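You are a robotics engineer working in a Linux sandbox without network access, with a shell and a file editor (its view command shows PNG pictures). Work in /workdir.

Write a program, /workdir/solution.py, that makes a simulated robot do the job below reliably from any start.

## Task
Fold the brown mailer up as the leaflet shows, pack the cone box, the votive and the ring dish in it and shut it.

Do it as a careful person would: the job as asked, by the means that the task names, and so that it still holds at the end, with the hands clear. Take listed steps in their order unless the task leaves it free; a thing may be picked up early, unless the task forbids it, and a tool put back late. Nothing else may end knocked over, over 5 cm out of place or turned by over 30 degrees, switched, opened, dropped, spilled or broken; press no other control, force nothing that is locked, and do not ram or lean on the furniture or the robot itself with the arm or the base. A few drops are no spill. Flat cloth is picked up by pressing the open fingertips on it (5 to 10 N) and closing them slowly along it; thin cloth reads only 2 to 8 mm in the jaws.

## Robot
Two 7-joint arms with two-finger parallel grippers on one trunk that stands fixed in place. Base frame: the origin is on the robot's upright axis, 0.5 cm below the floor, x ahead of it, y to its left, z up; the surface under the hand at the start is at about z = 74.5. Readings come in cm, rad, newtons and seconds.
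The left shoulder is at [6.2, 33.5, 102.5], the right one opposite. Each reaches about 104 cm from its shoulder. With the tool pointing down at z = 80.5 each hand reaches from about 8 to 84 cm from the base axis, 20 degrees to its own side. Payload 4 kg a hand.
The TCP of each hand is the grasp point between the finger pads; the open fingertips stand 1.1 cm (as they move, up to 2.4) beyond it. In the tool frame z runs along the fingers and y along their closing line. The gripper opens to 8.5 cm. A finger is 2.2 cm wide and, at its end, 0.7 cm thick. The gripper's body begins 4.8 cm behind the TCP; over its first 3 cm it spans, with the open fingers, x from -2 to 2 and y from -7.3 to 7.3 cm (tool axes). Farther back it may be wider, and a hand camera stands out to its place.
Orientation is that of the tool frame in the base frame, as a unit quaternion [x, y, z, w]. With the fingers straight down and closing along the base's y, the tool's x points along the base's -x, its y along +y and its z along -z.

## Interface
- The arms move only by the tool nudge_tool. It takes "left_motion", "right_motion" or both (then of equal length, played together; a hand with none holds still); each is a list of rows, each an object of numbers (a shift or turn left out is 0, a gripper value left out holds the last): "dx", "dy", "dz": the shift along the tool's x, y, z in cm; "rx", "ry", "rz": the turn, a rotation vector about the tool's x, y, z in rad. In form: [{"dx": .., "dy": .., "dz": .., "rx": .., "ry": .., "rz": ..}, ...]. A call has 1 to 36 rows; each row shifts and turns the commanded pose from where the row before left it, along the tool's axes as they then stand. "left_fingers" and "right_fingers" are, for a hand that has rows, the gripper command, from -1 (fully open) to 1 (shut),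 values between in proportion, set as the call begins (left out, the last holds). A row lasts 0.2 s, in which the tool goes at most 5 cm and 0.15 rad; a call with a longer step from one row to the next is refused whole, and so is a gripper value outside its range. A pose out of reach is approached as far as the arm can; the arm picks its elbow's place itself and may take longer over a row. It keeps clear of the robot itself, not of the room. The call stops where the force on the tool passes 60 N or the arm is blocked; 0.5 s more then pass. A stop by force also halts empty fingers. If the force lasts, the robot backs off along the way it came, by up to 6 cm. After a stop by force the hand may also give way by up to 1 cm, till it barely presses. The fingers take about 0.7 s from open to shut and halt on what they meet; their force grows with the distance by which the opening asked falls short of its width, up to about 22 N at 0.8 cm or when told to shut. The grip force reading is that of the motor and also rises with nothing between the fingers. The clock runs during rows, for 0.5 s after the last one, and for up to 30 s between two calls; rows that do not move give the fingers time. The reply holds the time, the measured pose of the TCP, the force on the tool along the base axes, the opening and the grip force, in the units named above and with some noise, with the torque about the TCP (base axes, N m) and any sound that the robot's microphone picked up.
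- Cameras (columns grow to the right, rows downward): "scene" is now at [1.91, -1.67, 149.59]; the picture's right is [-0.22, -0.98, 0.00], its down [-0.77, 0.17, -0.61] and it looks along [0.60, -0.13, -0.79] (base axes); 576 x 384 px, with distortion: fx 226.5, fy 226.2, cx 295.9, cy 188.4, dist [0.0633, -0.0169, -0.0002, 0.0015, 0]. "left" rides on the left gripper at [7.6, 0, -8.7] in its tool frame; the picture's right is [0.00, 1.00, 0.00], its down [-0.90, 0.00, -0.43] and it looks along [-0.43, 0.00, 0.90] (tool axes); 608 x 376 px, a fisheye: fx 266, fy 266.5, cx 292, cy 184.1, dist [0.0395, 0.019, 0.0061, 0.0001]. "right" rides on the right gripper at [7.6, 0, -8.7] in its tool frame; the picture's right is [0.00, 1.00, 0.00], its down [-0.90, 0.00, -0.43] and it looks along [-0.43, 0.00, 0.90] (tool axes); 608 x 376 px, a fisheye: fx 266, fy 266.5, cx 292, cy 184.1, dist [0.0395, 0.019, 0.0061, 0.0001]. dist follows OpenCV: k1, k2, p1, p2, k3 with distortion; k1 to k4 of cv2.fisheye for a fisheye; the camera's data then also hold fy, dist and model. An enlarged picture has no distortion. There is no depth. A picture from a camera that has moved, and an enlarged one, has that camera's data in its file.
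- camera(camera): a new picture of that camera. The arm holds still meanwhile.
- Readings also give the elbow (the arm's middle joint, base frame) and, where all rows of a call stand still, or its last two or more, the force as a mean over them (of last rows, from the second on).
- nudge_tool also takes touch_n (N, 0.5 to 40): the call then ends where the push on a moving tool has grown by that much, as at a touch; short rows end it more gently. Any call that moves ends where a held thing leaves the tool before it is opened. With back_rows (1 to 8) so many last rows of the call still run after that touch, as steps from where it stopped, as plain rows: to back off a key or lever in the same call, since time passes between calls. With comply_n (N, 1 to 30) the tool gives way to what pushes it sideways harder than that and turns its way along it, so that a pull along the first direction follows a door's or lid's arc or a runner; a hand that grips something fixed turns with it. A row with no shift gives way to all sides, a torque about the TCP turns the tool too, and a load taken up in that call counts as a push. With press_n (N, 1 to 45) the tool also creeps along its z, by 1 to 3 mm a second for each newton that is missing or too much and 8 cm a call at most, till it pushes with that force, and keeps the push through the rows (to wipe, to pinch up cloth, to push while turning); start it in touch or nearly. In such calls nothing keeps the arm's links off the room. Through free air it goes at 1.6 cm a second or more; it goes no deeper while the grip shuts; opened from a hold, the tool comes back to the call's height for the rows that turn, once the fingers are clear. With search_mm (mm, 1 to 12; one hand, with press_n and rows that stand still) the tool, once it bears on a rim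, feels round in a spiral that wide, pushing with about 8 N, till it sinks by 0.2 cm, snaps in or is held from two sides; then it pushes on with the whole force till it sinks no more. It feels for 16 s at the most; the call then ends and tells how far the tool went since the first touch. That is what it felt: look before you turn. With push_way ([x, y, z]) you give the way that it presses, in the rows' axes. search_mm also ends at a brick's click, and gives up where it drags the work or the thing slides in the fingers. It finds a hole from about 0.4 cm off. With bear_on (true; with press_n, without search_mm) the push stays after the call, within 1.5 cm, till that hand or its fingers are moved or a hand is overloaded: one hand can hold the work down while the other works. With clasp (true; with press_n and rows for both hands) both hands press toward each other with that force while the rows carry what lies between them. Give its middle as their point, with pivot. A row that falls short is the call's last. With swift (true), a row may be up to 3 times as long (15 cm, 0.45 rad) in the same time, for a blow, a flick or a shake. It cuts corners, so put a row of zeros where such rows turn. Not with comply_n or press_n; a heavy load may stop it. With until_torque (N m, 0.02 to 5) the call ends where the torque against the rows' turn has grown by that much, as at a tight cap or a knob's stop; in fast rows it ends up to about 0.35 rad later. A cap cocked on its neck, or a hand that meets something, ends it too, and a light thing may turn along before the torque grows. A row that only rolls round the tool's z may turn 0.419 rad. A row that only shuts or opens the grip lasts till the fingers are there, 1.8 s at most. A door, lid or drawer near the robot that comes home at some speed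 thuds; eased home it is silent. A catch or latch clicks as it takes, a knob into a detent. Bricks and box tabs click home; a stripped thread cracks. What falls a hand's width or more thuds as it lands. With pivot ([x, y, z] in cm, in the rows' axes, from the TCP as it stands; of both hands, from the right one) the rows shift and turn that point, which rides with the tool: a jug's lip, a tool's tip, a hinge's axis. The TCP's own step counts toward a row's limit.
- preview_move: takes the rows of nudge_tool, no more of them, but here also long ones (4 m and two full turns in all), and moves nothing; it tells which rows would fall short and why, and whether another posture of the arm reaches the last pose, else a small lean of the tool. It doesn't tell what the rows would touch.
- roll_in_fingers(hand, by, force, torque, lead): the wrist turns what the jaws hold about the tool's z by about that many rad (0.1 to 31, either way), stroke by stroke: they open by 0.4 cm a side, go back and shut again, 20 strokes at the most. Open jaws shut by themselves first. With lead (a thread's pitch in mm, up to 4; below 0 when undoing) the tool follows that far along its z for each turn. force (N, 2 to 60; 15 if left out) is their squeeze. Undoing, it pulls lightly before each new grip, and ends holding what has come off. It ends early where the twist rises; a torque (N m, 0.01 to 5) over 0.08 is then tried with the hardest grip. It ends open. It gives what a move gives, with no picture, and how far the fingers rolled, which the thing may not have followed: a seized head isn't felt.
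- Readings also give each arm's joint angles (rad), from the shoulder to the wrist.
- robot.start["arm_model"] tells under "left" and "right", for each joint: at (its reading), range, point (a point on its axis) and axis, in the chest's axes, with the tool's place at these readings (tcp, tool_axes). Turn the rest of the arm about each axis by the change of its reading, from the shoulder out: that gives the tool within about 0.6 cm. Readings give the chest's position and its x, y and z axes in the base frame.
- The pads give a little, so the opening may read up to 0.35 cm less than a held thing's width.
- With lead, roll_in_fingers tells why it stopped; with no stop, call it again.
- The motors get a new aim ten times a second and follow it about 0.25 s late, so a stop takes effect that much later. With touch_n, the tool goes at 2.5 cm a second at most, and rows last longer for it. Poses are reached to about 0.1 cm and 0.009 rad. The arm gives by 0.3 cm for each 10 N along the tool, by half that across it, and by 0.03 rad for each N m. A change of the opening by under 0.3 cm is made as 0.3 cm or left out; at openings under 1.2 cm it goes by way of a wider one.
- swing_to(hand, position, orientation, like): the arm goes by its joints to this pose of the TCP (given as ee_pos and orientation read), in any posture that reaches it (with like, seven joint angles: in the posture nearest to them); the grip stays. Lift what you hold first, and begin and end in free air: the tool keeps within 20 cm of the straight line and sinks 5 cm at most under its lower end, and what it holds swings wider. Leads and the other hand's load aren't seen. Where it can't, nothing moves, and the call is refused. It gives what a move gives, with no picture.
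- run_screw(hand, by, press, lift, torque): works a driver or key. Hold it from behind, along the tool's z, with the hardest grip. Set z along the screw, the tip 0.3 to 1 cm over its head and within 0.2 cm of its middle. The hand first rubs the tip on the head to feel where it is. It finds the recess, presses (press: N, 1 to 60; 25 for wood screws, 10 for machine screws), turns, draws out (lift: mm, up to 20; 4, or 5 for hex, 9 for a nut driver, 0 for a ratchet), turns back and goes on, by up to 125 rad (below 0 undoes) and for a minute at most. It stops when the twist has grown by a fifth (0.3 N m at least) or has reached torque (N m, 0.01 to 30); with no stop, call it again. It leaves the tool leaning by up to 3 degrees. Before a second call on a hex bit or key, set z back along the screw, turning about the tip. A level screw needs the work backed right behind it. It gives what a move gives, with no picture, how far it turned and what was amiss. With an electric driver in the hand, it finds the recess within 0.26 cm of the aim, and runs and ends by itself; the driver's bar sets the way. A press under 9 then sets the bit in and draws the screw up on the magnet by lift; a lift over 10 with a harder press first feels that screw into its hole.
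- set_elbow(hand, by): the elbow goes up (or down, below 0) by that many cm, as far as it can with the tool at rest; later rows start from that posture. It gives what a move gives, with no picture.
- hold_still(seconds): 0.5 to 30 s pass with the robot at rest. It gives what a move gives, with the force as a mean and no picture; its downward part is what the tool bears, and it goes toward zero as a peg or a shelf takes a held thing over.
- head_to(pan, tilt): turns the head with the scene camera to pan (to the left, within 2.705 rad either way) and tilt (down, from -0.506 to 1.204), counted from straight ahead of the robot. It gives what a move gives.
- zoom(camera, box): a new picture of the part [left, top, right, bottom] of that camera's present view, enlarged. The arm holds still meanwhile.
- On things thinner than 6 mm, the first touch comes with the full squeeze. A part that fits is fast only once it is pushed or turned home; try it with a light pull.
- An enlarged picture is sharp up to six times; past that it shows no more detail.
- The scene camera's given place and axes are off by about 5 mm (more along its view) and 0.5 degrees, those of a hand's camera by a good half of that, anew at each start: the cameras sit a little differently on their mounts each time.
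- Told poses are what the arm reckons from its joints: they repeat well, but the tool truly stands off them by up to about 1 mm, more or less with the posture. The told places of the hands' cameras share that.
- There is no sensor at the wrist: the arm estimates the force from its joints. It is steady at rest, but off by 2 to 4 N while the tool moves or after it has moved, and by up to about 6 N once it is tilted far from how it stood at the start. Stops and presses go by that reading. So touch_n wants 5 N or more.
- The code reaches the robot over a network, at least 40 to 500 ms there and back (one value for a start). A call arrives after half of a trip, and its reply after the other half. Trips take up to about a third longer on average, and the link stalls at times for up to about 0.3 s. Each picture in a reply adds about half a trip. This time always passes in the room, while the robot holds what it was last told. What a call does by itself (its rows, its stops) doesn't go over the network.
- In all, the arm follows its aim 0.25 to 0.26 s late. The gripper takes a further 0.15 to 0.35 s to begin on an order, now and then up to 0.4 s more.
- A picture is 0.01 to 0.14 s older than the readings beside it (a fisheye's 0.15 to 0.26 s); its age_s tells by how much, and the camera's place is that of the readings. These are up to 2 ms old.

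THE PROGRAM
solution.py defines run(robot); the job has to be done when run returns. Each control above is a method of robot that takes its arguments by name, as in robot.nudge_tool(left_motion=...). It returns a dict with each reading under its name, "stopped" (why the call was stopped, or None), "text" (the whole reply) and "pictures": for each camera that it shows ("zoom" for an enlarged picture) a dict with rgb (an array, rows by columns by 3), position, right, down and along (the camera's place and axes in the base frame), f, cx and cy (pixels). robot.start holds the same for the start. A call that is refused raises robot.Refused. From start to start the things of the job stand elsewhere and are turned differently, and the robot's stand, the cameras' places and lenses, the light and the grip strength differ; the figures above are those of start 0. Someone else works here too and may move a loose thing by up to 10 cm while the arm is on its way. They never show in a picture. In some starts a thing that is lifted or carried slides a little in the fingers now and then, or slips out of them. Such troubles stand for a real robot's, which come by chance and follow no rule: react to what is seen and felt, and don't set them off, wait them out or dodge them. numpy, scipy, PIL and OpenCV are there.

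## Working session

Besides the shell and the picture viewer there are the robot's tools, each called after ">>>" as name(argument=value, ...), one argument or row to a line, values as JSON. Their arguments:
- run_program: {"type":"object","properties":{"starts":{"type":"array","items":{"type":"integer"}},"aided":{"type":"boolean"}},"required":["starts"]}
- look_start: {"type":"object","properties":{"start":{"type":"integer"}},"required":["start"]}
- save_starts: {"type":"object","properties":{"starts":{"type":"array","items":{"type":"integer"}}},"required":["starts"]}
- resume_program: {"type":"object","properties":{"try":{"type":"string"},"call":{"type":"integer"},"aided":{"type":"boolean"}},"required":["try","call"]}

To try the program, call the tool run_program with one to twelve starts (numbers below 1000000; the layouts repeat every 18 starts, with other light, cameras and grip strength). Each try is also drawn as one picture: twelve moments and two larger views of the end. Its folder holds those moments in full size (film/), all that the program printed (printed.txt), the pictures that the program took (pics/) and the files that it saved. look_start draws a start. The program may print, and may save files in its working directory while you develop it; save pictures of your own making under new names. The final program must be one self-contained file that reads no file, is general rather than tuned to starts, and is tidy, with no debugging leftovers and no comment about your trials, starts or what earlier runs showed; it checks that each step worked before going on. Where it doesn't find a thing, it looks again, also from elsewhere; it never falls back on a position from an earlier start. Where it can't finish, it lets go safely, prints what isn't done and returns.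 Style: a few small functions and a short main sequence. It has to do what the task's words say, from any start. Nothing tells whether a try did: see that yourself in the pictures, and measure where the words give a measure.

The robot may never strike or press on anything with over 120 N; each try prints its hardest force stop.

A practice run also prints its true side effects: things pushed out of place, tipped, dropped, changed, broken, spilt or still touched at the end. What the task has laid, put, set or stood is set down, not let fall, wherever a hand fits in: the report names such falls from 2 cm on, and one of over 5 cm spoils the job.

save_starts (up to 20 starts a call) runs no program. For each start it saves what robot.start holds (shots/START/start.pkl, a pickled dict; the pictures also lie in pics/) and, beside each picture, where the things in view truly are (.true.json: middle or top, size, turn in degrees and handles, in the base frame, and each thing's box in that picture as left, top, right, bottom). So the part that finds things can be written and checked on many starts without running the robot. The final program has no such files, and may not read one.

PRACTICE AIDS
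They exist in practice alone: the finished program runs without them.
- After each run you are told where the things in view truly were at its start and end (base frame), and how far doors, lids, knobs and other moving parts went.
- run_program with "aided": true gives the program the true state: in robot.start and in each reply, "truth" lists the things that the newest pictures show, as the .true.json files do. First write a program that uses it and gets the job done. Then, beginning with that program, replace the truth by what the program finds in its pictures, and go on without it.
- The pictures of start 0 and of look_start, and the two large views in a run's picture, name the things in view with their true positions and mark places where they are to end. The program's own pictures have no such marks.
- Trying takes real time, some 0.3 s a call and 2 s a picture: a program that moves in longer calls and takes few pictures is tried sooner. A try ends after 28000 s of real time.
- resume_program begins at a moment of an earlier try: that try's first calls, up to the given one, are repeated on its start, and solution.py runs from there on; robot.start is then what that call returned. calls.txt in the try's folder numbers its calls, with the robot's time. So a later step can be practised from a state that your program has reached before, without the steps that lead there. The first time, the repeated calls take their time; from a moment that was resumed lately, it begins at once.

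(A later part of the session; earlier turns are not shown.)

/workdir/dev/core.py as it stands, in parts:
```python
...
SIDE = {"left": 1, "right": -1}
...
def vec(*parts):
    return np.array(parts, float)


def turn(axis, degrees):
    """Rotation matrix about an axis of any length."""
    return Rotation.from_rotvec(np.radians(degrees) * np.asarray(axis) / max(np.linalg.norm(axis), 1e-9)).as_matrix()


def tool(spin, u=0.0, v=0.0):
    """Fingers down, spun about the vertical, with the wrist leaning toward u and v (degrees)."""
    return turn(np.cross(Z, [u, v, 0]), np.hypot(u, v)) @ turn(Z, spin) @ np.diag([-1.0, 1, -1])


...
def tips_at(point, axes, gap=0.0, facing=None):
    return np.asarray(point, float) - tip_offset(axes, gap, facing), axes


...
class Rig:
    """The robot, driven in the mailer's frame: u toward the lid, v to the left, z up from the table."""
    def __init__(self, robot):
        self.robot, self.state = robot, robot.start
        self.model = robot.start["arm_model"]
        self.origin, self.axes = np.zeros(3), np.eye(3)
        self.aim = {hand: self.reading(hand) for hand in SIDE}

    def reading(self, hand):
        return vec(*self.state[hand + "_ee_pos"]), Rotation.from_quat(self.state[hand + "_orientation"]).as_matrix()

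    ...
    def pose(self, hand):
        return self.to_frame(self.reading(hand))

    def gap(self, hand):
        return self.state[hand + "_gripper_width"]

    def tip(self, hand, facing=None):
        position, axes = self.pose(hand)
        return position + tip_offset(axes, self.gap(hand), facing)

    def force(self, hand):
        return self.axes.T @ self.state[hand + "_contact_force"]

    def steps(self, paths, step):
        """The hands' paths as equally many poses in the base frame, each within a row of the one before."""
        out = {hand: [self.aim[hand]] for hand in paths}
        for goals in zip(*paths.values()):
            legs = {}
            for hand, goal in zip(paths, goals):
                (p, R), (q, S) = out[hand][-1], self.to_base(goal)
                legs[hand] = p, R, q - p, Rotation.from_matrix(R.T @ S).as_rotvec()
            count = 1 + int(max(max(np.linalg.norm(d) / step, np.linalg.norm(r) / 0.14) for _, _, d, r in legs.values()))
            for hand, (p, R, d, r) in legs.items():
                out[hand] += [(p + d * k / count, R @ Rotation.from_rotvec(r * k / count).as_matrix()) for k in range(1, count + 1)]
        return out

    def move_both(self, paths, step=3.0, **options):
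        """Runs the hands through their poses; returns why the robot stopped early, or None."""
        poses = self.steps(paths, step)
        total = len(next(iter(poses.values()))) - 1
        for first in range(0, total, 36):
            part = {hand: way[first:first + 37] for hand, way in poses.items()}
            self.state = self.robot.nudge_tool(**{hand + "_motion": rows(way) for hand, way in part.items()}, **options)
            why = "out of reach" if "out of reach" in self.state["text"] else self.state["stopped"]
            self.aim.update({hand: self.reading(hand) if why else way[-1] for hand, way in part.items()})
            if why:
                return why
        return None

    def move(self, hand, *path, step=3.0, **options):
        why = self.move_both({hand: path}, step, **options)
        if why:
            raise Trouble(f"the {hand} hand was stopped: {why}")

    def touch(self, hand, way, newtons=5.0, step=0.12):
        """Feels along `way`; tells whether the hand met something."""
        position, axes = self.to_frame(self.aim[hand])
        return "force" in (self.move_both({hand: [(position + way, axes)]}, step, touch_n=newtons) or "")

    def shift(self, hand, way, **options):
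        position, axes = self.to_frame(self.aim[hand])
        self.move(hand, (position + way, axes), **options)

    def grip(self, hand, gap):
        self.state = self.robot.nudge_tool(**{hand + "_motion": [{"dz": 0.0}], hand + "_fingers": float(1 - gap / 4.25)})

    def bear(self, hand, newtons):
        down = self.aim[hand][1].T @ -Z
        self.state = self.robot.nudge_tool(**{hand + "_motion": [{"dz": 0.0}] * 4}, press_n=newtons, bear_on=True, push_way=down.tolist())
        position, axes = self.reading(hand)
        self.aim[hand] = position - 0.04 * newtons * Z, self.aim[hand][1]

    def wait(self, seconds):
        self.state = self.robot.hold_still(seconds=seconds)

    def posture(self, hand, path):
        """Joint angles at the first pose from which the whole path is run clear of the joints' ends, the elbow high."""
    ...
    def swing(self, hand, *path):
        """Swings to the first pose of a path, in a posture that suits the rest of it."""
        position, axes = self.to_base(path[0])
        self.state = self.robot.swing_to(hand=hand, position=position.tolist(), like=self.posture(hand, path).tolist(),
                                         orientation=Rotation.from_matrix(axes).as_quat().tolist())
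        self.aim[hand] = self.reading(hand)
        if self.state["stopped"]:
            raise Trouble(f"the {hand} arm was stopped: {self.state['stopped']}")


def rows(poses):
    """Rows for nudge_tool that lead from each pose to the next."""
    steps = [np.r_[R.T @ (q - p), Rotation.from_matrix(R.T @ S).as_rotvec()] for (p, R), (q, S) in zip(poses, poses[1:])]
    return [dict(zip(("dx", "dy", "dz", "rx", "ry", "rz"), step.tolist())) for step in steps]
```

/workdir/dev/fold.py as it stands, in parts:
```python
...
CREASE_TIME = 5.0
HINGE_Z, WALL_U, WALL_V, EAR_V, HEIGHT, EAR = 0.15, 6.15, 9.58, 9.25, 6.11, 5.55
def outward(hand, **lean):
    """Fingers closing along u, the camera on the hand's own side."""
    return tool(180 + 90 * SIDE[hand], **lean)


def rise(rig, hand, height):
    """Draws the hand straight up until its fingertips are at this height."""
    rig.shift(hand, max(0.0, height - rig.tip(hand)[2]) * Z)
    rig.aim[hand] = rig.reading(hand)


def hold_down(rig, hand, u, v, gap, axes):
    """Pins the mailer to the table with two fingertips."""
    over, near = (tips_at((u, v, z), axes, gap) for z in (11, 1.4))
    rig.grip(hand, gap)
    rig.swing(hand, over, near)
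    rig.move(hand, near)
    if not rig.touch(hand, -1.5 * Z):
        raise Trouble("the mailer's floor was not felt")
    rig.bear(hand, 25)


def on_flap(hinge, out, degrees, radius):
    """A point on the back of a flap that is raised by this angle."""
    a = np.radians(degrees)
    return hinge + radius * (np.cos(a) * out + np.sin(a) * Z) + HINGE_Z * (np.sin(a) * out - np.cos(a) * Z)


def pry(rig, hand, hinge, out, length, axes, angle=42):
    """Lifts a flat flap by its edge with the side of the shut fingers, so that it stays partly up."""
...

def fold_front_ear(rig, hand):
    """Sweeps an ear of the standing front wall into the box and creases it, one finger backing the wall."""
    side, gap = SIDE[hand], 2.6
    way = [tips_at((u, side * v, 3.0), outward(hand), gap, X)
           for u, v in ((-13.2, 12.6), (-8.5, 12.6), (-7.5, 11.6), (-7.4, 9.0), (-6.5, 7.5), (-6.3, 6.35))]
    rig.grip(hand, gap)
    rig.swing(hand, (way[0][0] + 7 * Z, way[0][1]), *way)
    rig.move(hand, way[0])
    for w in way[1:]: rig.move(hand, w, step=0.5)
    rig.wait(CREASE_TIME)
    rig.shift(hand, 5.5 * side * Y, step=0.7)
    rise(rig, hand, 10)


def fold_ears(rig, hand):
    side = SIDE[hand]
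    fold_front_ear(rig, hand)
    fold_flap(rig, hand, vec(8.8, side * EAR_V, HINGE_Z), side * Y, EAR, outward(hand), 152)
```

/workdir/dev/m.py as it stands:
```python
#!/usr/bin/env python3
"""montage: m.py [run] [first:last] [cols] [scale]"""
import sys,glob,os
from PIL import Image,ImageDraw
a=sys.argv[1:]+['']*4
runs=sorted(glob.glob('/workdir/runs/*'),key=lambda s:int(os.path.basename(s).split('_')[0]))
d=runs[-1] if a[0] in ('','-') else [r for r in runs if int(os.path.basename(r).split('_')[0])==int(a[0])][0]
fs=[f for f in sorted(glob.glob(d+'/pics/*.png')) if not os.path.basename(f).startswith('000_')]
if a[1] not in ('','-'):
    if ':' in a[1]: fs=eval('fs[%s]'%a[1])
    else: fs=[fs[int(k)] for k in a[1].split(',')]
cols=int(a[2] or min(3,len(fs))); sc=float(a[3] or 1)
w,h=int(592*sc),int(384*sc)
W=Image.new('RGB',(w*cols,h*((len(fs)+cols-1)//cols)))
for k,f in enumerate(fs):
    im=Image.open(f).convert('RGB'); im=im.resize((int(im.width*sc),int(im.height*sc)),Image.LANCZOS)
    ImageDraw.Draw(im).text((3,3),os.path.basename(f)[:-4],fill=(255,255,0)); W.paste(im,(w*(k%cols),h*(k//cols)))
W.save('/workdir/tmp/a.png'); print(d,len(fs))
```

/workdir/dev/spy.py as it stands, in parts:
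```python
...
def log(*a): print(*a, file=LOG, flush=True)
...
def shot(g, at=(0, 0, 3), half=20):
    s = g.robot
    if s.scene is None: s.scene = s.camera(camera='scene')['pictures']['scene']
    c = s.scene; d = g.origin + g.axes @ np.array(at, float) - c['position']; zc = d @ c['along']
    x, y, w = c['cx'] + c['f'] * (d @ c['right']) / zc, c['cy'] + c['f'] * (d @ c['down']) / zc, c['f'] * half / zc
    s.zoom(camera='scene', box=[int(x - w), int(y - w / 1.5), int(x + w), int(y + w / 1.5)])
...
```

```bash
cd /workdir && cut -c1-170 runs/012*/log.txt | sed -n 6,24p; cat > dev/t2.py <<'E'
def trial(g):
    hold_down(g, 'right', 5.5, -2, 8, outward('right', v=-20)); g.bear('right',35)
    h='left'; hinge=vec(-6.15,2.6,.15); out=-X; axes=tool(180); length=HEIGHT
    def finger(degrees, radius, up=0.0):
        return tips_at(on_flap(hinge, out, degrees, radius) + up * Z, axes, 0, -out)
    g.grip(h,0); g.swing(h, finger(0, length + 0.8, 10), finger(0, length))
    g.move(h, finger(0, length + 0.8, 0.7)); g.touch(h, -1.3 * Z); table=g.tip(h)[2]
    g.move(h, finger(0, length + 0.6, table - 0.1), finger(0, length - 0.7, table - 0.1), step=0.15)
    for a in (0,3,5,7,9,11,13,16,20,25,30,36,42):
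        g.move(h,finger(a,length-.7,.0)); log('   ',a,g.tip(h,X)-hinge, np.linalg.norm(g.tip(h,X)-hinge).round(2), g.robot.T['brown mailer front wall']['now'], g.force(h))
E
dev/b t2
```

```text
[10] in 6.1 [-12.29   2.86   0.07] l[-9.8   2.86  0.37] F[-0.6  1.2 -0.4] M[0.  0.  0.2] y-86 t0 
[11] in 6.0 [-12.27   2.83   0.07] l[-9.79  2.83  0.37] F[-1.2  1.5  0.6] M[0.  0.  0.2] y-86 t0 
[12] in 5.9 [-12.22   2.85   0.07] l[-9.74  2.85  0.36] F[-2.6  1.6 -0.2] M[0.  0.  0.2] y-86 t0 
[13] 14 l[-9.63  2.89  1.59] F[-3.   2.  -2.9] M[ 0.1  -0.01  0.4 ] y-86 t3 bw=3 fw=4
[14] 45 l[-8.41  2.9   4.34] F[-11.7   5.5  -1.6] M[ 0.5  -0.03  0.7 ] y-86 t5 bw=5 fw=21 low=1 row=1
[16] top60 l[-7.1   2.81  5.54] F[-9.2  4.1  4.1] M[ 0.5  -0.03  0.2 ] y-86 t0 fw=47 low=1 row=1
[17] back M[ 0.5  -0.03  0.2 ] y-86 t0 fw=23 low=1 row=1
[18] top75 l[-5.32  2.76  6.28] F[ 1.4  1.  -0.7] M[ 0.5  -0.03  0.2 ] y-86 t0 fw=23 low=1 row=1
[19] back M[ 0.5  -0.03  0.2 ] y-86 t0 fw=23 low=1 row=1
[20] top90 l[-4.15  2.83  6.63] F[ 0.1  0.8 -0.3] M[ 0.5  -0.03  0.2 ] y-86 t0 fw=23 low=1 row=1
[21] back M[ 0.5  -0.03  0.2 ] y-86 t0 fw=23 low=1 row=1
[22] 3s M[ 0.5  -0.03  0.2 ] y-86 t0 fw=23 low=1 row=1
[23] 10s M[ 0.5  -0.03  0.2 ] y-86 t0 fw=23 low=1 row=1
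[24] 30s M[0.51 0.06 0.2 ] y-86 t0 fw=23 low=1 row=1
[25] top110 l[-2.39  2.75  6.38] F[1.2 1.3 0.6] M[0.41 0.07 0.2 ] y-86 t0 fw=23 low=1 row=1
[26] back M[0.41 0.07 0.2 ] y-86 t0 fw=23 low=1 row=1
[27] top130 l[-0.81  2.77  5.41] F[-0.6  2.1 -0.2] M[0.41 0.07 0.2 ] y-86 t0 fw=23 low=1 row=1
[28] back M[0.41 0.07 0.2 ] y-86 t0 fw=23 low=1 row=1
[29] 3s M[0.41 0.07 0.2 ] y-86 t0 fw=23 low=1 row=1
```

>>> run_program(
  starts=[0],
  aided=true,
)

```text
start 0: the program ran to its end; ended at 48 s after 24 calls; force stops 0; side effects: mailer is still touched; mailer back is still touched; picture: runs/020_start0/film.png
truly, at the start (base frame, cm): brown mailer middle [46.7, -16.1, 74.7], turned -86.0 degrees; cone box middle [60.7, -36.4, 75.5], turned -120.0 degrees; brown mailer inside top [47.1, -16.1, 74.8], turned -86.0 degrees; votive middle [53.0, 10.9, 75.6], turned -176.0 degrees; ring dish middle [70.8, -34.3, 75.4], turned 152.0 degrees; drain pin middle [47.6, 18.8, 77.3], turned -89.0 degrees; drain pin middle [42.8, 18.7, 77.3], turned -89.0 degrees; brown mailer left inner wall middle [45.2, 3.2, 74.7], turned to 0.0 degrees (shut 90.0, open 0.0); drain pin middle [52.4, 18.9, 77.3], turned -89.0 degrees; brown mailer left wall top middle [45.5, -0.1, 74.7], turned to 0.0 degrees (shut 90.0, open 0.0); pin block middle [47.6, 18.8, 75.6], turned -89.0 degrees; brown mailer left outer wall middle [45.7, -3.5, 74.7], turned to 0.0 degrees (shut 90.0, open 0.0); brown mailer left back ear middle [54.8, -3.5, 74.7], turned to 0.0 degrees (shut 90.0, open 0.0); brown mailer left front ear middle [36.7, -4.8, 74.7], turned to -0.0 degrees (shut 90.0, open 0.0); brown mailer right inner wall middle [48.1, -35.4, 74.7], turned to 0.0 degrees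 (shut 90.0, open 0.0); planter core middle [45.4, 26.2, 76.7], turned 91.0 degrees
truly, at the end (base frame, cm): brown mailer middle [46.8, -16.1, 74.7], turned -86.0 degrees; cone box middle [60.7, -36.4, 75.5], turned -120.0 degrees; brown mailer inside top [47.2, -16.1, 74.8], turned -86.0 degrees; votive middle [53.0, 10.9, 75.6], turned -176.0 degrees; ring dish middle [70.8, -34.3, 75.4], turned 152.0 degrees; brown mailer back wall middle [56.0, -15.4, 74.7], turned to -0.0 degrees (shut 90.0, open 0.0); brown mailer front wall middle [37.7, -16.7, 74.7], turned to 0.1 degrees (shut 90.0, open 0.0); brown mailer right back ear middle [56.7, -27.4, 74.7], turned to 0.0 degrees (shut 90.0, open 0.0); brown mailer left front ear middle [36.9, -4.8, 74.7], turned to 0.0 degrees (shut 90.0, open 0.0); brown mailer right outer wall middle [47.7, -28.7, 74.7], turned to 0.0 degrees (shut 90.0, open 0.0); brown mailer lid middle [65.0, -14.8, 74.7], turned to 0.0 degrees (shut 90.0, open 0.0); brown mailer left back ear middle [55.0, -3.5, 74.7], turned to 0.1 degrees (shut 90.0, open 0.0); brown mailer right wall top middle [47.9, -32.1, 74.7], turned to 0.0 degrees (shut 90.0, open 0.0); brown mailer right lid wing middle [65.9, -25.5, 74.7], turned to 0.0 degrees (shut 90.0, open 0.0); brown mailer right front ear middle [38.6, -28.7, 74.7], turned to 0.0 degrees (shut 90.0, open 0.0); brown mailer left outer wall middle [45.9, -3.5, 74.7], turned to 0.0 degrees (shut 90.0, open 0.0)
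truly, parts that move: brown mailer left inner wall turns from 90 (shut) to 0 (open) degrees: 0 at the start, 0 to 0 on the way, 0 at the end; brown mailer left wall top turns from 90 (shut) to 0 (open) degrees: 0 at the start, 0 to 0 on the way, 0 at the end; brown mailer left outer wall turns from 90 (shut) to 0 (open) degrees: 0 at the start, 0 to 0 on the way, 0 at the end; brown mailer left back ear turns from 90 (shut) to 0 (open) degrees: 0 at the start, 0 to 0.1 on the way, 0.1 at the end; brown mailer left front ear turns from 90 (shut) to 0 (open) degrees: -0 at the start, -0 to -0 on the way, 0 at the end; brown mailer right inner wall turns from 90 (shut) to 0 (open) degrees: 0 at the start, 0 to 0 on the way, -0 at the end; brown mailer back wall turns from 90 (shut) to 0 (open) degrees: -0 at the start, -0 to -0 on the way, -0 at the end; brown mailer right back ear turns from 90 (shut) to 0 (open) degrees: 0 at the start, 0 to 0 on the way, 0 at the end
```

```bash
cd /workdir && dev/l | grep -E '^   |M='
```

```text
1 hold_down G r[-2.1,-25.2,31.9]w8.05 F[0,0,0] M=0.0,0.0,0.2y0t0
    0 [-6.17 -0.01 -0.13] 6.17 -0.0 [-10.26   2.32   3.5 ]
    3 [-6.1   0.03 -0.1 ] 6.1 0.2 [-9.73  1.28 -0.6 ]
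    5 [-6.12  0.04  0.07] 6.12 1.8 [-7.73  1.34 -2.2 ]
    7 [-6.06  0.04  0.3 ] 6.07 4.1 [-6.07  2.13 -1.9 ]
    9 [-6.09  0.04  0.44] 6.1 5.3 [-7.1  1.7 -1.9]
    11 [-6.03  0.05  0.62] 6.06 7.2 [-8.22  1.38 -2.9 ]
    13 [-6.02  0.05  0.77] 6.07 8.5 [-6.95  2.39 -3.4 ]
19 trial  l[-13.2,2.6,1.1]w0.00 F[-7,2,-5] fw=10 M=0.1,0.0,0.2y0t0
    16 [-5.97  0.03  0.97] 6.05 10.4 [-7.26  2.31 -4.7 ]
    20 [-5.17  0.1   1.67] 5.44 0.1 [ 0.53  0.46 -1.9 ]
    25 [-4.98  0.02  2.03] 5.38 0.1 [-0.32 -0.28 -1.1 ]
    30 [-4.84  0.02  2.44] 5.42 0.1 [-1.28  0.39 -1.3 ]
    36 [-4.52  0.06  2.9 ] 5.37 0.1 [-0.45  0.73 -0.7 ]
    42 [-4.18  0.08  3.39] 5.38 0.1 [-0.19  0.11 -1.8 ]
```

```bash
cd /workdir
python3 - <<'E'
s=open('/workdir/dev/core.py').read()
s=s.replace('''        why = self.move_both({hand: path}, step, **options)
        if why:
''','''        why = self.move_both({hand: path}, step, **options)
        if why and "left the tool" in why and len(path) == 1:
            why = self.move_both({hand: path}, step, **options)
        if why:
''')
open('/workdir/dev/core.py','w').write(s)
E
sed -i 's/length - 0.7, table/length - 1.5, table/; s/length-.7,.0/length-1.5,.0/; s/axes=tool(180)/axes=tool(180,u=-2)/; s/(0,3,5,7,9,11,13,16,20,25,30,36,42)/(0,5,9,13,16,19,22,25,28,31,34,38,42,50)/' dev/t2.py; dev/b t2
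```

```text
(no output)
```

>>> run_program(
  starts=[0],
  aided=true,
)

```text
start 0: the program ran to its end; ended at 49 s after 25 calls; force stops 0; side effects: mailer is still touched; mailer front is still touched; mailer back is still touched; picture: runs/021_start0/film.png
truly, at the start (base frame, cm): brown mailer middle [46.7, -16.1, 74.7], turned -86.0 degrees; cone box middle [60.7, -36.4, 75.5], turned -120.0 degrees; brown mailer inside top [47.1, -16.1, 74.8], turned -86.0 degrees; votive middle [53.0, 10.9, 75.6], turned -176.0 degrees; ring dish middle [70.8, -34.3, 75.4], turned 152.0 degrees; drain pin middle [47.6, 18.8, 77.3], turned -89.0 degrees; drain pin middle [42.8, 18.7, 77.3], turned -89.0 degrees; brown mailer left inner wall middle [45.2, 3.2, 74.7], turned to 0.0 degrees (shut 90.0, open 0.0); drain pin middle [52.4, 18.9, 77.3], turned -89.0 degrees; brown mailer left wall top middle [45.5, -0.1, 74.7], turned to 0.0 degrees (shut 90.0, open 0.0); pin block middle [47.6, 18.8, 75.6], turned -89.0 degrees; brown mailer left outer wall middle [45.7, -3.5, 74.7], turned to 0.0 degrees (shut 90.0, open 0.0); brown mailer left back ear middle [54.8, -3.5, 74.7], turned to 0.0 degrees (shut 90.0, open 0.0); brown mailer left front ear middle [36.7, -4.8, 74.7], turned to -0.0 degrees (shut 90.0, open 0.0); brown mailer right inner wall middle [48.1, -35.4, 74.7], turned to 0.0 degrees (shut 90.0, open 0.0); planter core middle [45.4, 26.2, 76.7], turned 91.0 degrees
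truly, at the end (base frame, cm): brown mailer middle [47.5, -16.1, 74.7], turned -87.0 degrees; cone box middle [60.7, -36.4, 75.5], turned -120.0 degrees; brown mailer inside top [47.9, -16.1, 74.8], turned -87.0 degrees; votive middle [53.0, 10.9, 75.6], turned -176.0 degrees; ring dish middle [70.8, -34.3, 75.4], turned 152.0 degrees; brown mailer back wall middle [56.7, -15.5, 74.7], turned to -0.0 degrees (shut 90.0, open 0.0); brown mailer front wall middle [38.9, -16.6, 76.4], turned to 35.7 degrees (shut 90.0, open 0.0); brown mailer right back ear middle [57.3, -27.5, 74.7], turned to 0.1 degrees (shut 90.0, open 0.0); brown mailer left front ear middle [38.3, -4.6, 76.4], turned to 0.0 degrees (shut 90.0, open 0.0); brown mailer right outer wall middle [48.3, -28.7, 74.7], turned to 0.0 degrees (shut 90.0, open 0.0); brown mailer lid middle [65.7, -15.0, 74.7], turned to 0.0 degrees (shut 90.0, open 0.0); brown mailer left back ear middle [55.8, -3.6, 74.7], turned to 0.1 degrees (shut 90.0, open 0.0); brown mailer right wall top middle [48.5, -32.1, 74.7], turned to 0.0 degrees (shut 90.0, open 0.0); brown mailer right lid wing middle [66.5, -25.7, 74.7], turned to 0.1 degrees (shut 90.0, open 0.0); brown mailer right front ear middle [39.7, -28.6, 76.4], turned to 0.0 degrees (shut 90.0, open 0.0); brown mailer left outer wall middle [46.7, -3.4, 74.7], turned to 0.1 degrees (shut 90.0, open 0.0)
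truly, parts that move: brown mailer left inner wall turns from 90 (shut) to 0 (open) degrees: 0 at the start, 0 to 0 on the way, 0 at the end; brown mailer left wall top turns from 90 (shut) to 0 (open) degrees: 0 at the start, 0 to 0 on the way, 0 at the end; brown mailer left outer wall turns from 90 (shut) to 0 (open) degrees: 0 at the start, 0 to 0.1 on the way, 0.1 at the end; brown mailer left back ear turns from 90 (shut) to 0 (open) degrees: 0 at the start, 0 to 0.1 on the way, 0.1 at the end; brown mailer left front ear turns from 90 (shut) to 0 (open) degrees: -0 at the start, -0 to -0 on the way, 0 at the end; brown mailer right inner wall turns from 90 (shut) to 0 (open) degrees: 0 at the start, 0 to 0 on the way, -0 at the end; brown mailer back wall turns from 90 (shut) to 0 (open) degrees: -0 at the start, -0 to -0 on the way, -0 at the end; brown mailer right back ear turns from 90 (shut) to 0 (open) degrees: 0 at the start, 0 to 0.1 on the way, 0.1 at the end
```

```bash
cd /workdir && dev/l | grep -E '^   |M='
```

```text
1 hold_down G r[-2.1,-25.2,31.9]w8.05 F[0,0,0] M=0.0,0.0,0.2y0t0
11 trial  l[-12.9,2.6,0.0]w0.00 F[-15,2,5] M=0.5,0.0,0.2y0t0
    0 [-5.65 -0.05 -0.1 ] 5.65 -0.0 [-15.29   2.07   4.4 ]
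13 trial  l[-12.8,2.6,0.1]w0.00 F[-13,1,-1] M=0.6,0.0,0.2y0t0
    5 [-5.51  0.03 -0.06] 5.52 0.3 [-12.98   0.81  -0.8 ]
    9 [-5.47  0.    0.25] 5.48 3.3 [-13.57   0.95  -3.  ]
    13 [-5.44  0.02  0.53] 5.47 5.8 [-11.92   1.54  -3.  ]
    16 [-5.42  0.04  0.73] 5.47 7.8 [-11.85   1.13  -2.1 ]
    19 [-5.37  0.02  0.97] 5.46 10.2 [-11.93   1.44  -2.9 ]
18 trial  l[-12.5,2.7,1.3]w0.00 F[-12,1,-3] fw=12 M=0.7,0.0,0.2y0t0
    22 [-5.29  0.05  1.21] 5.42 12.3 [-11.97   0.84  -3.1 ]
19 trial  l[-12.5,2.7,1.5]w0.00 F[-12,1,-3] fw=14 M=0.7,0.0,0.2y-1t0
    25 [-5.21  0.06  1.4 ] 5.39 14.5 [-12.29   0.56  -3.2 ]
    28 [-5.15  0.05  1.66] 5.41 16.8 [-12.34   1.26  -2.2 ]
    31 [-5.07  0.05  1.91] 5.42 19.2 [-12.81   1.8   -2.4 ]
    34 [-4.98  0.06  2.12] 5.41 21.5 [-14.47   2.42  -1.1 ]
    38 [-4.82  0.06  2.49] 5.43 25.2 [-15.64   2.8    0.1 ]
24 trial  l[-11.9,2.7,2.9]w0.00 F[-16,3,2] fw=28 M=0.8,-0.1,0.2y-1t0
    42 [-4.62  0.05  2.76] 5.38 28.0 [-16.     3.42   2.2 ]
    50 [-4.16  0.02  3.43] 5.39 35.7 [-16.6    4.87   4.  ]
```

```bash
cd /workdir
python3 - <<'E'
s=open('/workdir/dev/core.py').read()
s=s.replace('''        self.aim = {hand: self.reading(hand) for hand in SIDE}
''','''        self.aim = {hand: self.reading(hand) for hand in SIDE}
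        self.holder = None
''')
s=s.replace('''    def steps(self, paths, step):''','''    def ride(self, hand):
        """From now on the frame goes along with this hand, which holds the mailer."""
        self.holder = hand and (hand, self.tip(hand), self.pose(hand)[1][:, 1])

    def take(self, reply):
        self.state = reply
        if self.holder:
            hand, tip, across = self.holder
            self.axes = self.axes @ turn(Z, np.degrees(np.arcsin(np.cross(across, self.pose(hand)[1][:, 1])[2])))
            self.origin[:2] += (self.axes @ (self.tip(hand) - tip))[:2]

    def steps(self, paths, step):''')
import re
s=s.replace('self.state = self.robot.nudge_tool(**{hand + "_motion": rows(way) for hand, way in part.items()}, **options)','self.take(self.robot.nudge_tool(**{hand + "_motion": rows(way) for hand, way in part.items()}, **options))')
s=s.replace('self.state = self.robot.nudge_tool(**{hand + "_motion": [{"dz": 0.0}], hand + "_fingers": float(1 - gap / 4.25)})','self.take(self.robot.nudge_tool(**{hand + "_motion": [{"dz": 0.0}], hand + "_fingers": float(1 - gap / 4.25)}))')
s=s.replace('self.state = self.robot.nudge_tool(**{hand + "_motion": [{"dz": 0.0}] * 4}, press_n=newtons, bear_on=True, push_way=down.tolist())','self.take(self.robot.nudge_tool(**{hand + "_motion": [{"dz": 0.0}] * 4}, press_n=newtons, bear_on=True, push_way=down.tolist()))')
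s=s.replace('self.state = self.robot.hold_still(seconds=seconds)','self.take(self.robot.hold_still(seconds=seconds))')
s=s.replace('''self.state = self.robot.swing_to(hand=hand, position=position.tolist(), like=self.posture(hand, path).tolist(),
                                         orientation=Rotation.from_matrix(axes).as_quat().tolist())''','''self.take(self.robot.swing_to(hand=hand, position=position.tolist(), like=self.posture(hand, path).tolist(),
                                      orientation=Rotation.from_matrix(axes).as_quat().tolist()))''')
open('/workdir/dev/core.py','w').write(s)

s=open('/workdir/dev/fold.py').read()
s=s.replace('''    rig.bear(hand, 25)
''','''    rig.bear(hand, 35)
    rig.ride(hand)
''')
a=s.index('def pry'); b=s.index('def fold_front_ear')
s=s[:a]+'''def pry(rig, hand, hinge, out, length, axes, bite):
    """Lifts a flat flap by its edge with the side of the shut fingers, so that it stays partly up."""
    def finger(degrees, off, up=0.0):
        return tips_at(on_flap(hinge, out, degrees, length) + off * out + up * Z, axes, 0, -out)

    rig.grip(hand, 0)
    rig.swing(hand, finger(0, 0.9, 10), finger(0, 0), finger(160, 0))
    rig.move(hand, finger(0, 0.9, 0.7))
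    rig.touch(hand, -1.3 * Z)
    table = rig.tip(hand)[2]
    rig.move(hand, finger(0, 0.7, table - 0.1), finger(0, -bite, table - 0.1), step=0.15)
    log('edge', (rig.tip(hand, -out) - hinge) @ out - length, table)
    rig.move(hand, *[finger(a, -bite * (1 - a / 110), table) for a in range(0, 46, 3)])
    rig.wait(1.5)
    rig.move(hand, finger(35, 1), finger(20, 1.2))


def behind(hinge, out, length, axes, degrees):
    """The shut fingers pushing on the back of a flap that is raised by this angle."""
    if degrees < 90:
        point = on_flap(hinge, out, degrees, length - 0.25) - np.interp(degrees, [50, 90], [1.5, 1.0]) * Z
    else:
        point = on_flap(hinge, out, degrees, length - 1.2)
    return tips_at(point, axes, 0, -out)


def crease(rig, hand, way, out):
    """Follows a flap round, holds it there till the crease has set, and lets it back."""
    rig.move(hand, (way[0][0] + 1.4 * out, way[0][1]), *way)
    rig.wait(CREASE_TIME)
    back = way[:len(way) // 3:-2]
    rig.move(hand, *back, (back[-1][0] + 1.5 * out, back[-1][1]))
    rise(rig, hand, 10)


def fold_front_wall(rig, hand):
    side, axes = SIDE[hand], tool(180, u=-2)
    pry(rig, hand, vec(-WALL_U, 2.6 * side, HINGE_Z), -X, HEIGHT, axes, 1.1)
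    hinge = vec(-WALL_U, 6.5 * side, HINGE_Z)
    crease(rig, hand, [behind(hinge, -X, HEIGHT, axes, a) for a in range(20, 143, 4)], -X)


'''+s[b:]
s=s.replace("    for w in way[1:]: rig.move(hand, w, step=0.5)\n","    for w in way[1:]: rig.move(hand, w, step=0.5)\n")
a=s.index('def fold_ears')
s=s[:a]+'''def fold_back_ear(rig, hand):
    side, axes = SIDE[hand], outward(hand)
    hinge = vec(8.8, side * EAR_V, HINGE_Z)
    pry(rig, hand, hinge, side * Y, EAR, axes, 0.4)
    crease(rig, hand, [behind(hinge, side * Y, EAR, axes, a) for a in range(20, 157, 4)], side * Y)


def curl_side(rig, hand):
    """Raises a side's outer wall and bends its inner wall over."""
    side, axes = SIDE[hand], outward(hand)
    hinge = vec(-0.5, side * WALL_V, HINGE_Z)
    pry(rig, hand, hinge, side * Y, 12.57, axes, 0.5)
    way = [behind(hinge, side * Y, 12.57, axes, a) for a in range(14, 91, 4)]
    way += [behind(hinge + HEIGHT * Z, side * Y, 6.46, axes, a) for a in range(95, 191, 8)]
    crease(rig, hand, way, side * Y)
    rise(rig, hand, 14)


def raise_back_wall(rig, hand):
    """Takes the back wall by its ear, stands it up and keeps hold of it."""
    def grasp(degrees):
        point = vec(WALL_U, SIDE[hand] * EAR_V, HINGE_Z) + turn(Y, -degrees) @ vec(3.4, 0, 3.85)
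        return point, tool(0, u=25 - 0.45 * degrees)

    over = grasp(0)[0] + 8 * Z, grasp(0)[1]
    rig.grip(hand, 3)
    rig.swing(hand, over, grasp(0), grasp(88))
    rig.move(hand, grasp(0))
    rig.grip(hand, 0)
    for b in (0,22,44,66): rig.move(hand, *[grasp(a) for a in range(b+2, b+23, 2)])
'''
open('/workdir/dev/fold.py','w').write(s)
E
cat > dev/t1.py <<'E'
def trial(g):
    hold_down(g, 'left', 5.5, 3, 8, outward('left', v=20))
    fold_front_wall(g,'right')
    fold_front_ear(g, 'right'); fold_back_ear(g,'right')
    g.ride(None); rise(g,'left',10); g.shift('left',10*Y)
    hold_down(g, 'right', 5.5, -3, 8, outward('right', v=-12))
    fold_front_ear(g, 'left'); fold_back_ear(g,'left'); curl_side(g,'left')
    g.ride(None); rise(g,'right',12); g.shift('right',-10*Y); g.shift('left',10*Y)
    shot(g)
    hold_down(g, 'left', -0.5, 3, 4, tool(90, v=10))
    raise_back_wall(g,'right')
    shot(g)
E
dev/b t1
```

```text
(no output)
```

>>> run_program(
  starts=[0],
  aided=true,
)

```text
start 0: the program ran to its end; ended at 269 s after 97 calls; force stops 0; side effects: mailer is still touched; picture: runs/022_start0/film.png
truly, at the start (base frame, cm): brown mailer middle [46.7, -16.1, 74.7], turned -86.0 degrees; cone box middle [60.7, -36.4, 75.5], turned -120.0 degrees; brown mailer inside top [47.1, -16.1, 74.8], turned -86.0 degrees; votive middle [53.0, 10.9, 75.6], turned -176.0 degrees; ring dish middle [70.8, -34.3, 75.4], turned 152.0 degrees; drain pin middle [47.6, 18.8, 77.3], turned -89.0 degrees; drain pin middle [42.8, 18.7, 77.3], turned -89.0 degrees; brown mailer left inner wall middle [45.2, 3.2, 74.7], turned to 0.0 degrees (shut 90.0, open 0.0); drain pin middle [52.4, 18.9, 77.3], turned -89.0 degrees; brown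 mailer left wall top middle [45.5, -0.1, 74.7], turned to 0.0 degrees (shut 90.0, open 0.0); pin block middle [47.6, 18.8, 75.6], turned -89.0 degrees; brown mailer left outer wall middle [45.7, -3.5, 74.7], turned to 0.0 degrees (shut 90.0, open 0.0); brown mailer left back ear middle [54.8, -3.5, 74.7], turned to 0.0 degrees (shut 90.0, open 0.0); brown mailer left front ear middle [36.7, -4.8, 74.7], turned to -0.0 degrees (shut 90.0, open 0.0); brown mailer right inner wall middle [48.1, -35.4, 74.7], turned to 0.0 degrees (shut 90.0, open 0.0); planter core middle [45.4, 26.2, 76.7], turned 91.0 degrees
truly, at the end (base frame, cm): brown mailer middle [47.3, -16.3, 74.7], turned -85.0 degrees; cone box middle [60.7, -36.4, 75.5], turned -120.0 degrees; brown mailer inside top [47.7, -16.3, 74.8], turned -85.0 degrees; votive middle [53.0, 10.9, 75.6], turned -176.0 degrees; ring dish middle [70.8, -34.3, 75.4], turned 152.0 degrees; brown mailer right back ear middle [57.2, -24.8, 77.4], turned to 89.3 degrees (shut 90.0, open 0.0); brown mailer front wall middle [38.2, -17.1, 74.7], turned to 0.0 degrees (shut 90.0, open 0.0); brown mailer left outer wall middle [46.2, -3.7, 74.7], turned to 0.7 degrees (shut 90.0, open 0.0); brown mailer right lid wing middle [66.6, -25.4, 74.7], turned to 0.1 degrees (shut 90.0, open 0.0); brown mailer back wall middle [56.5, -15.5, 74.7], turned to -0.0 degrees (shut 90.0, open 0.0); brown mailer left back ear middle [55.6, -6.4, 77.4], turned to 91.7 degrees (shut 90.0, open 0.0); brown mailer right outer wall middle [48.5, -28.9, 74.7], turned to 0.1 degrees (shut 90.0, open 0.0); brown mailer left front ear middle [37.3, -5.2, 74.7], turned to 0.0 degrees (shut 90.0, open 0.0); brown mailer right wall top middle [48.8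, -32.3, 74.7], turned to -0.0 degrees (shut 90.0, open 0.0); brown mailer left wall top middle [45.9, -0.4, 74.7], turned to 0.8 degrees (shut 90.0, open 0.0); brown mailer lid middle [65.5, -14.7, 74.7], turned to 0.0 degrees (shut 90.0, open 0.0)
truly, parts that move: brown mailer left inner wall turns from 90 (shut) to 0 (open) degrees: 0 at the start, -1.5 to 0 on the way, -1.5 at the end; brown mailer left wall top turns from 90 (shut) to 0 (open) degrees: 0 at the start, 0 to 0.8 on the way, 0.8 at the end; brown mailer left outer wall turns from 90 (shut) to 0 (open) degrees: 0 at the start, 0 to 0.7 on the way, 0.7 at the end; brown mailer left back ear turns from 90 (shut) to 0 (open) degrees: 0 at the start, 0 to 156.7 on the way, 91.7 at the end; brown mailer left front ear turns from 90 (shut) to 0 (open) degrees: -0 at the start, -0 to -0 on the way, 0 at the end; brown mailer right inner wall turns from 90 (shut) to 0 (open) degrees: 0 at the start, 0 to 0 on the way, -0 at the end; brown mailer back wall turns from 90 (shut) to 0 (open) degrees: -0 at the start, -0 to -0 on the way, -0 at the end; brown mailer lid turns from 90 (shut) to 0 (open) degrees: -0 at the start, -0 to -0 on the way, 0 at the end
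```

```bash
cd /workdir && dev/l | grep -E '=|^ |edge|Trouble|REF' | cut -c1-200; dev/m.py
```

```text
1 hold_down G l[0.3,23.3,28.9]w8.05 F[-0,0,-0] M=0.0,0.0,0.2y0t0
7 pry S r[-14.3,-2.6,10.0]w0.00 F[-0,-1,1] M=0.0,0.0,0.2y-0t0
10 pry  r[-13.1,-2.8,-0.1]w0.00 F[-14,-2,8] M=0.3,-0.1,0.2y1t0
edge -0.04094120600621931 0.00972156553132697
11 pry  r[-11.0,-2.6,4.3]w0.00 F[-0,0,-0] M=0.4,0.0,0.2y1t0
12 pry W l[5.7,3.0,0.5]w8.80 F[-4,8,34] r[-11.2,-2.4,4.2]w0.00 F[0,0,-0] M=0.2,0.1,0.2y0t0
21 fold_front_ear  r[-7.2,-12.6,3.0]w2.59 F[-0,-1,0] M=0.2,0.0,0.2y0t0
23 fold_front_ear  r[-6.1,-9.0,3.0]w2.59 F[1,-2,2] M=0.2,0.0,0.2y1t0
edge 0.09383695018391425 -0.09159607240714829
34 pry  r[8.8,-14.4,4.0]w0.00 F[-1,-5,2] rbe=45
36 pry  r[8.7,-16.7,1.8]w0.00 F[-1,-0,2] rbe=20
37 crease  r[8.8,-6.5,2.1]w0.00 F[1,-3,2] rbe=153
39 crease  r[8.8,-14.0,3.8]w0.00 F[-1,1,0] rbe=89
41 rise  l[5.1,3.4,1.1]w7.99 F[-0,1,-2] M=0.1,0.1,0.2y1t0
   ! stopped in row 2 (left hand): the held thing left the tool; the commanded pose is now the measured one
50 fold_front_ear S l[-11.9,12.6,10.0]w2.57 F[1,1,-0] M=0.1,0.2,0.2y1t0
64 pry  l[8.9,16.3,0.0]w0.00 F[-1,14,5] M=0.1,0.2,0.2y0t0
edge 0.3845758088648923 0.008331573121743041
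65 pry  l[8.8,14.1,3.9]w0.00 F[0,3,-1] lbe=52 M=0.2,0.1,0.2y1t0
66 pry W l[8.8,14.2,4.0]w0.00 F[-0,2,-2] r[5.6,-3.0,0.3]w8.67 F[-6,-1,33] M=0.1,0.2,0.2y1t0
67 pry  l[8.9,16.8,1.9]w0.00 F[-0,-0,1] lbe=26
68 crease  l[8.8,6.4,2.1]w0.00 F[0,2,1] lbe=157
69 crease W l[8.9,6.4,2.1]w0.00 F[0,2,1] r[5.6,-3.0,0.3]w8.67 F[-6,-1,33] lbe=156
70 crease  l[8.8,14.0,3.8]w0.00 F[-1,0,-0] lbe=92
edge 0.2534427543768185 0.028321924470057436
77 pry  l[-0.6,19.4,8.9]w0.00 F[1,1,-1] liw=-2 low=1 lwt=1
   ! stopped in row 2 (right hand): the held thing left the tool; the commanded pose is now the measured one
   ! the left wrist leant on something, up to 42 N | stopped in row 3 (left hand): the arm was blocked (hand on the other arm); the commanded pose is now the measured one
  File "solution.py", line 379, in run
    try: trial(g)
         ~~~~~^^^
  File "solution.py", line 391, in trial
    raise_back_wall(g,'right')
    ~~~~~~~~~~~~~~~^^^^^^^^^^^
  File "solution.py", line 327, in raise_back_wall
    rig.move(hand, grasp(0))
    ~~~~~~~~^^^^^^^^^^^^^^^^
  File "solution.py", line 148, in move
    raise Trouble(f"the {hand} hand was stopped: {why}")
<run_path>.Trouble: the right hand was stopped: stopped in row 3 (left hand): the arm was blocked (hand on the other arm); the commanded pose is now the measured one
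/workdir/runs/022_start0 1
```

```bash
cd /workdir && dev/l | grep -E '^(8|9|31|32|33|62|63|74|75|76|77|9[0-9]) ' | cut -c1-200; tail -3 runs/022*/joints.txt
```

```text
8 pry  r[-14.2,-2.7,0.6]w0.00 F[-0,-2,2]
9 pry T r[-14.2,-2.6,0.0]w0.00 F[-0,-1,0]
31 pry  r[8.9,-16.8,0.8]w0.00 F[1,-1,2]
32 pry T r[8.9,-16.8,-0.1]w0.00 F[-4,1,2]
33 pry  r[8.8,-16.0,-0.1]w0.00 F[-1,-9,2]
62 pry  l[8.8,16.8,0.7]w0.00 F[0,0,-1]
63 pry T l[8.8,16.8,0.0]w0.00 F[2,3,-0]
74 pry  l[-0.6,24.2,0.7]w0.00 F[0,0,0]
75 pry T l[-0.5,24.2,0.0]w0.00 F[-0,1,-1]
76 pry  l[-0.6,23.5,0.0]w0.00 F[-2,14,4]
77 pry  l[-0.6,19.4,8.9]w0.00 F[1,1,-1] liw=-2 low=1 lwt=1
90 hold_down G l[-0.5,28.7,14.1]w4.00 F[-0,1,0]
91 hold_down S l[-0.5,2.9,11.0]w4.00 F[1,1,0]
92 hold_down  l[-0.4,3.0,1.4]w4.00 F[-0,1,-1]
93 hold_down T l[-0.5,3.0,0.5]w4.00 F[-0,1,1]
94 hold_down P l[-0.4,3.0,0.4]w4.40 F[-5,11,30]
95 raise_back_wall G r[5.5,-12.7,9.3]w3.05 F[1,-0,1]
96 raise_back_wall S r[8.6,-9.2,9.8]w3.05 F[-2,-0,1]
97 raise_back_wall  r[9.1,-9.5,3.0]w3.05 F[-0,-1,0]
95 raise_back_wall G l 0.76,0.92,-0.05,1.35,-0.12,0.74,0.80 e 31,10,128 r 0.04,0.62,0.14,1.66,-0.35,0.94,-1.19 e 31,-33,137
96 raise_back_wall S l 0.76,0.92,-0.05,1.35,-0.12,0.74,0.80 e 31,10,128 r 0.47,1.13,0.95,0.93,-0.70,1.82,-2.80 e 40,-17,120
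97 raise_back_wall  l 0.76,0.92,-0.05,1.36,-0.12,0.73,0.80 e 31,10,128 r 0.47,1.21,0.95,0.99,-0.77,1.69,-2.77 e 42,-16,117
```

```bash
cd /workdir && python3 -c "
from PIL import Image
import glob
f=sorted(glob.glob('runs/022*/film/*'))[-1]
im=Image.open(f);print(im.size);im.crop((150,60,480,300)).resize((990,720),Image.LANCZOS).save('tmp/a.png')"
```

```text
(640, 400)
```

View /workdir/tmp/a.png

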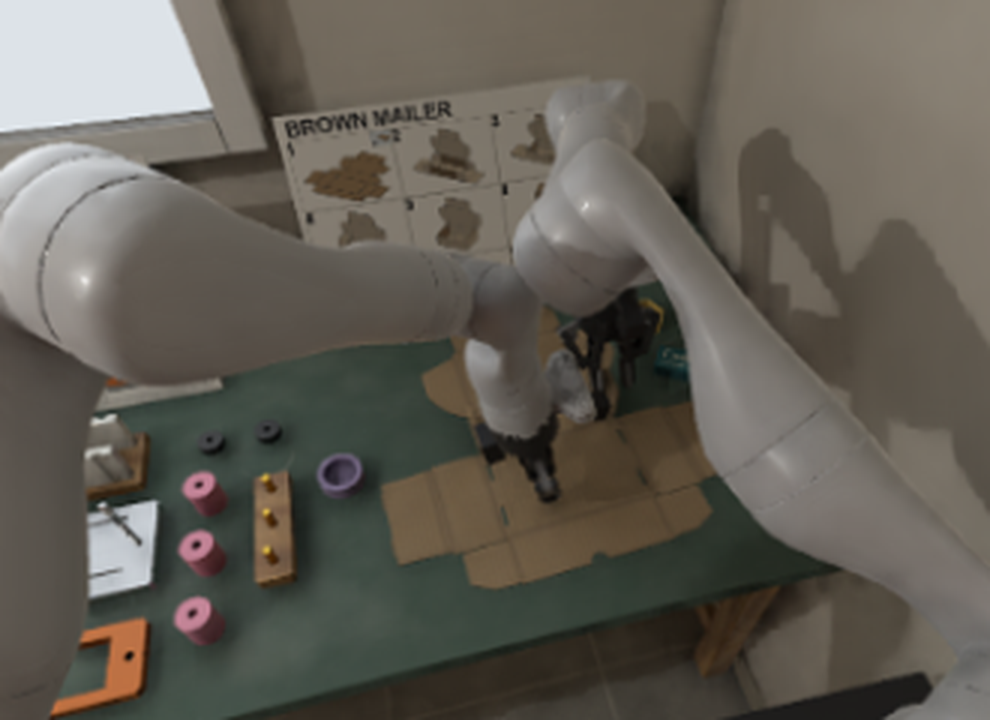

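```bash
cd /workdir
python3 - <<'E'
s=open('/workdir/dev/fold.py').read()
a=s.index('def pry'); b=s.index('def behind')
s=s[:a]+'''def pry(rig, hand, hinge, out, length, axes, newtons):
    """Lifts a flat flap by its edge with the side of the shut fingers, so that it stays partly up."""
    def finger(degrees, off, up=0.0):
        return tips_at(on_flap(hinge, out, degrees, length) + off * out + up * Z, axes, 0, -out)

    rig.grip(hand, 0)
    rig.swing(hand, finger(0, 0.9, 10), finger(0, 0), finger(160, 0))
    rig.move(hand, finger(0, 0.9, 0.7))
    idle = rig.force(hand)
    rig.touch(hand, -1.3 * Z)
    table, bite = rig.tip(hand)[2], 0.15
    rig.move(hand, finger(0, 0.7, table + 0.06), finger(0, -bite, table + 0.06), step=0.15)
    for _ in range(8):
        missing = newtons - (rig.force(hand) - idle) @ out
        log('  edge %.2f z %.2f bite %.2f missing %.1f' % ((rig.tip(hand, -out) - hinge) @ out - length, rig.tip(hand)[2] - table, bite, missing))
        if missing < 1.5:
            break
        bite += min(0.3, missing / 25)
        rig.move(hand, finger(0, -bite, table + 0.03), step=0.1)
    rig.move(hand, *[finger(a, -bite * (1 - a / 110), table) for a in 45 * np.linspace(0.1, 1, 20) ** 2])
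    rig.wait(1.5)
    rig.move(hand, finger(35, 1), finger(20, 1.2))


'''+s[b:]
s+='''

def lock_side(rig, hand, spin):
    """Presses a curled side over the ears, one finger backing its outer wall, and pinches it till the tabs click."""
    side, axes = SIDE[hand], tool(spin)

    def finger(v, z):
        return tips_at((-0.5, side * v, z), axes, rig.gap(hand), side * Y)

    rig.grip(hand, 5.8)
    rig.swing(hand, finger(19, 14), finger(5, 2.5))
    rig.move(hand, finger(19, 9.3))
    for p in ((12,9.3),(8,9.3),(6,8.3),(5,6.5),(5,3.5)):
        rig.move(hand, finger(*p), step=0.6)
    rig.grip(hand, 4)
    rig.move(hand, finger(6.0, 2.4), step=0.4)
    rig.grip(hand, 2.5)
    rig.move(hand, finger(7.5, 2.4), step=0.4)
    rig.grip(hand, 1.5)
    rig.move(hand, finger(8.5, 2.4), step=0.4)
    rig.grip(hand, 0)
    rig.wait(1)
    rig.grip(hand, 3)
    rise(rig, hand, 12)
'''
open('/workdir/dev/fold.py','w').write(s)
E
cat > dev/t1.py <<'E'
def trial(g):
    hold_down(g, 'right', 5.5, -3, 8, outward('right', v=-20))
    fold_front_wall(g,'left')
    fold_front_ear(g, 'left'); curl_side(g,'left')
    lock_side(g,'left',180)
    g.shift('left',12*Y)
    shot(g)
E
sed -i "s/if m: A\['M'\] = .*/if m: A['M'] = f1(np.round(g.axes.T @ (np.array(m['centre']) - g.origin) * 4) \/ 4) + f\"y{round(m['yaw'] + 90 - np.degrees(np.arctan2(g.axes[1,0], g.axes[0,0])))}t{m['tilt']}\"/" dev/spy.py
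cat > dev/k <<'E'
#!/bin/bash
/workdir/dev/l $1 | grep -E '=|^ |Trouble|REF|Error' | grep -v -E '^ +(File|~|\^|try:|raise)' | cut -c1-210
E
chmod +x dev/k; dev/b t1
```

```text
(no output)
```

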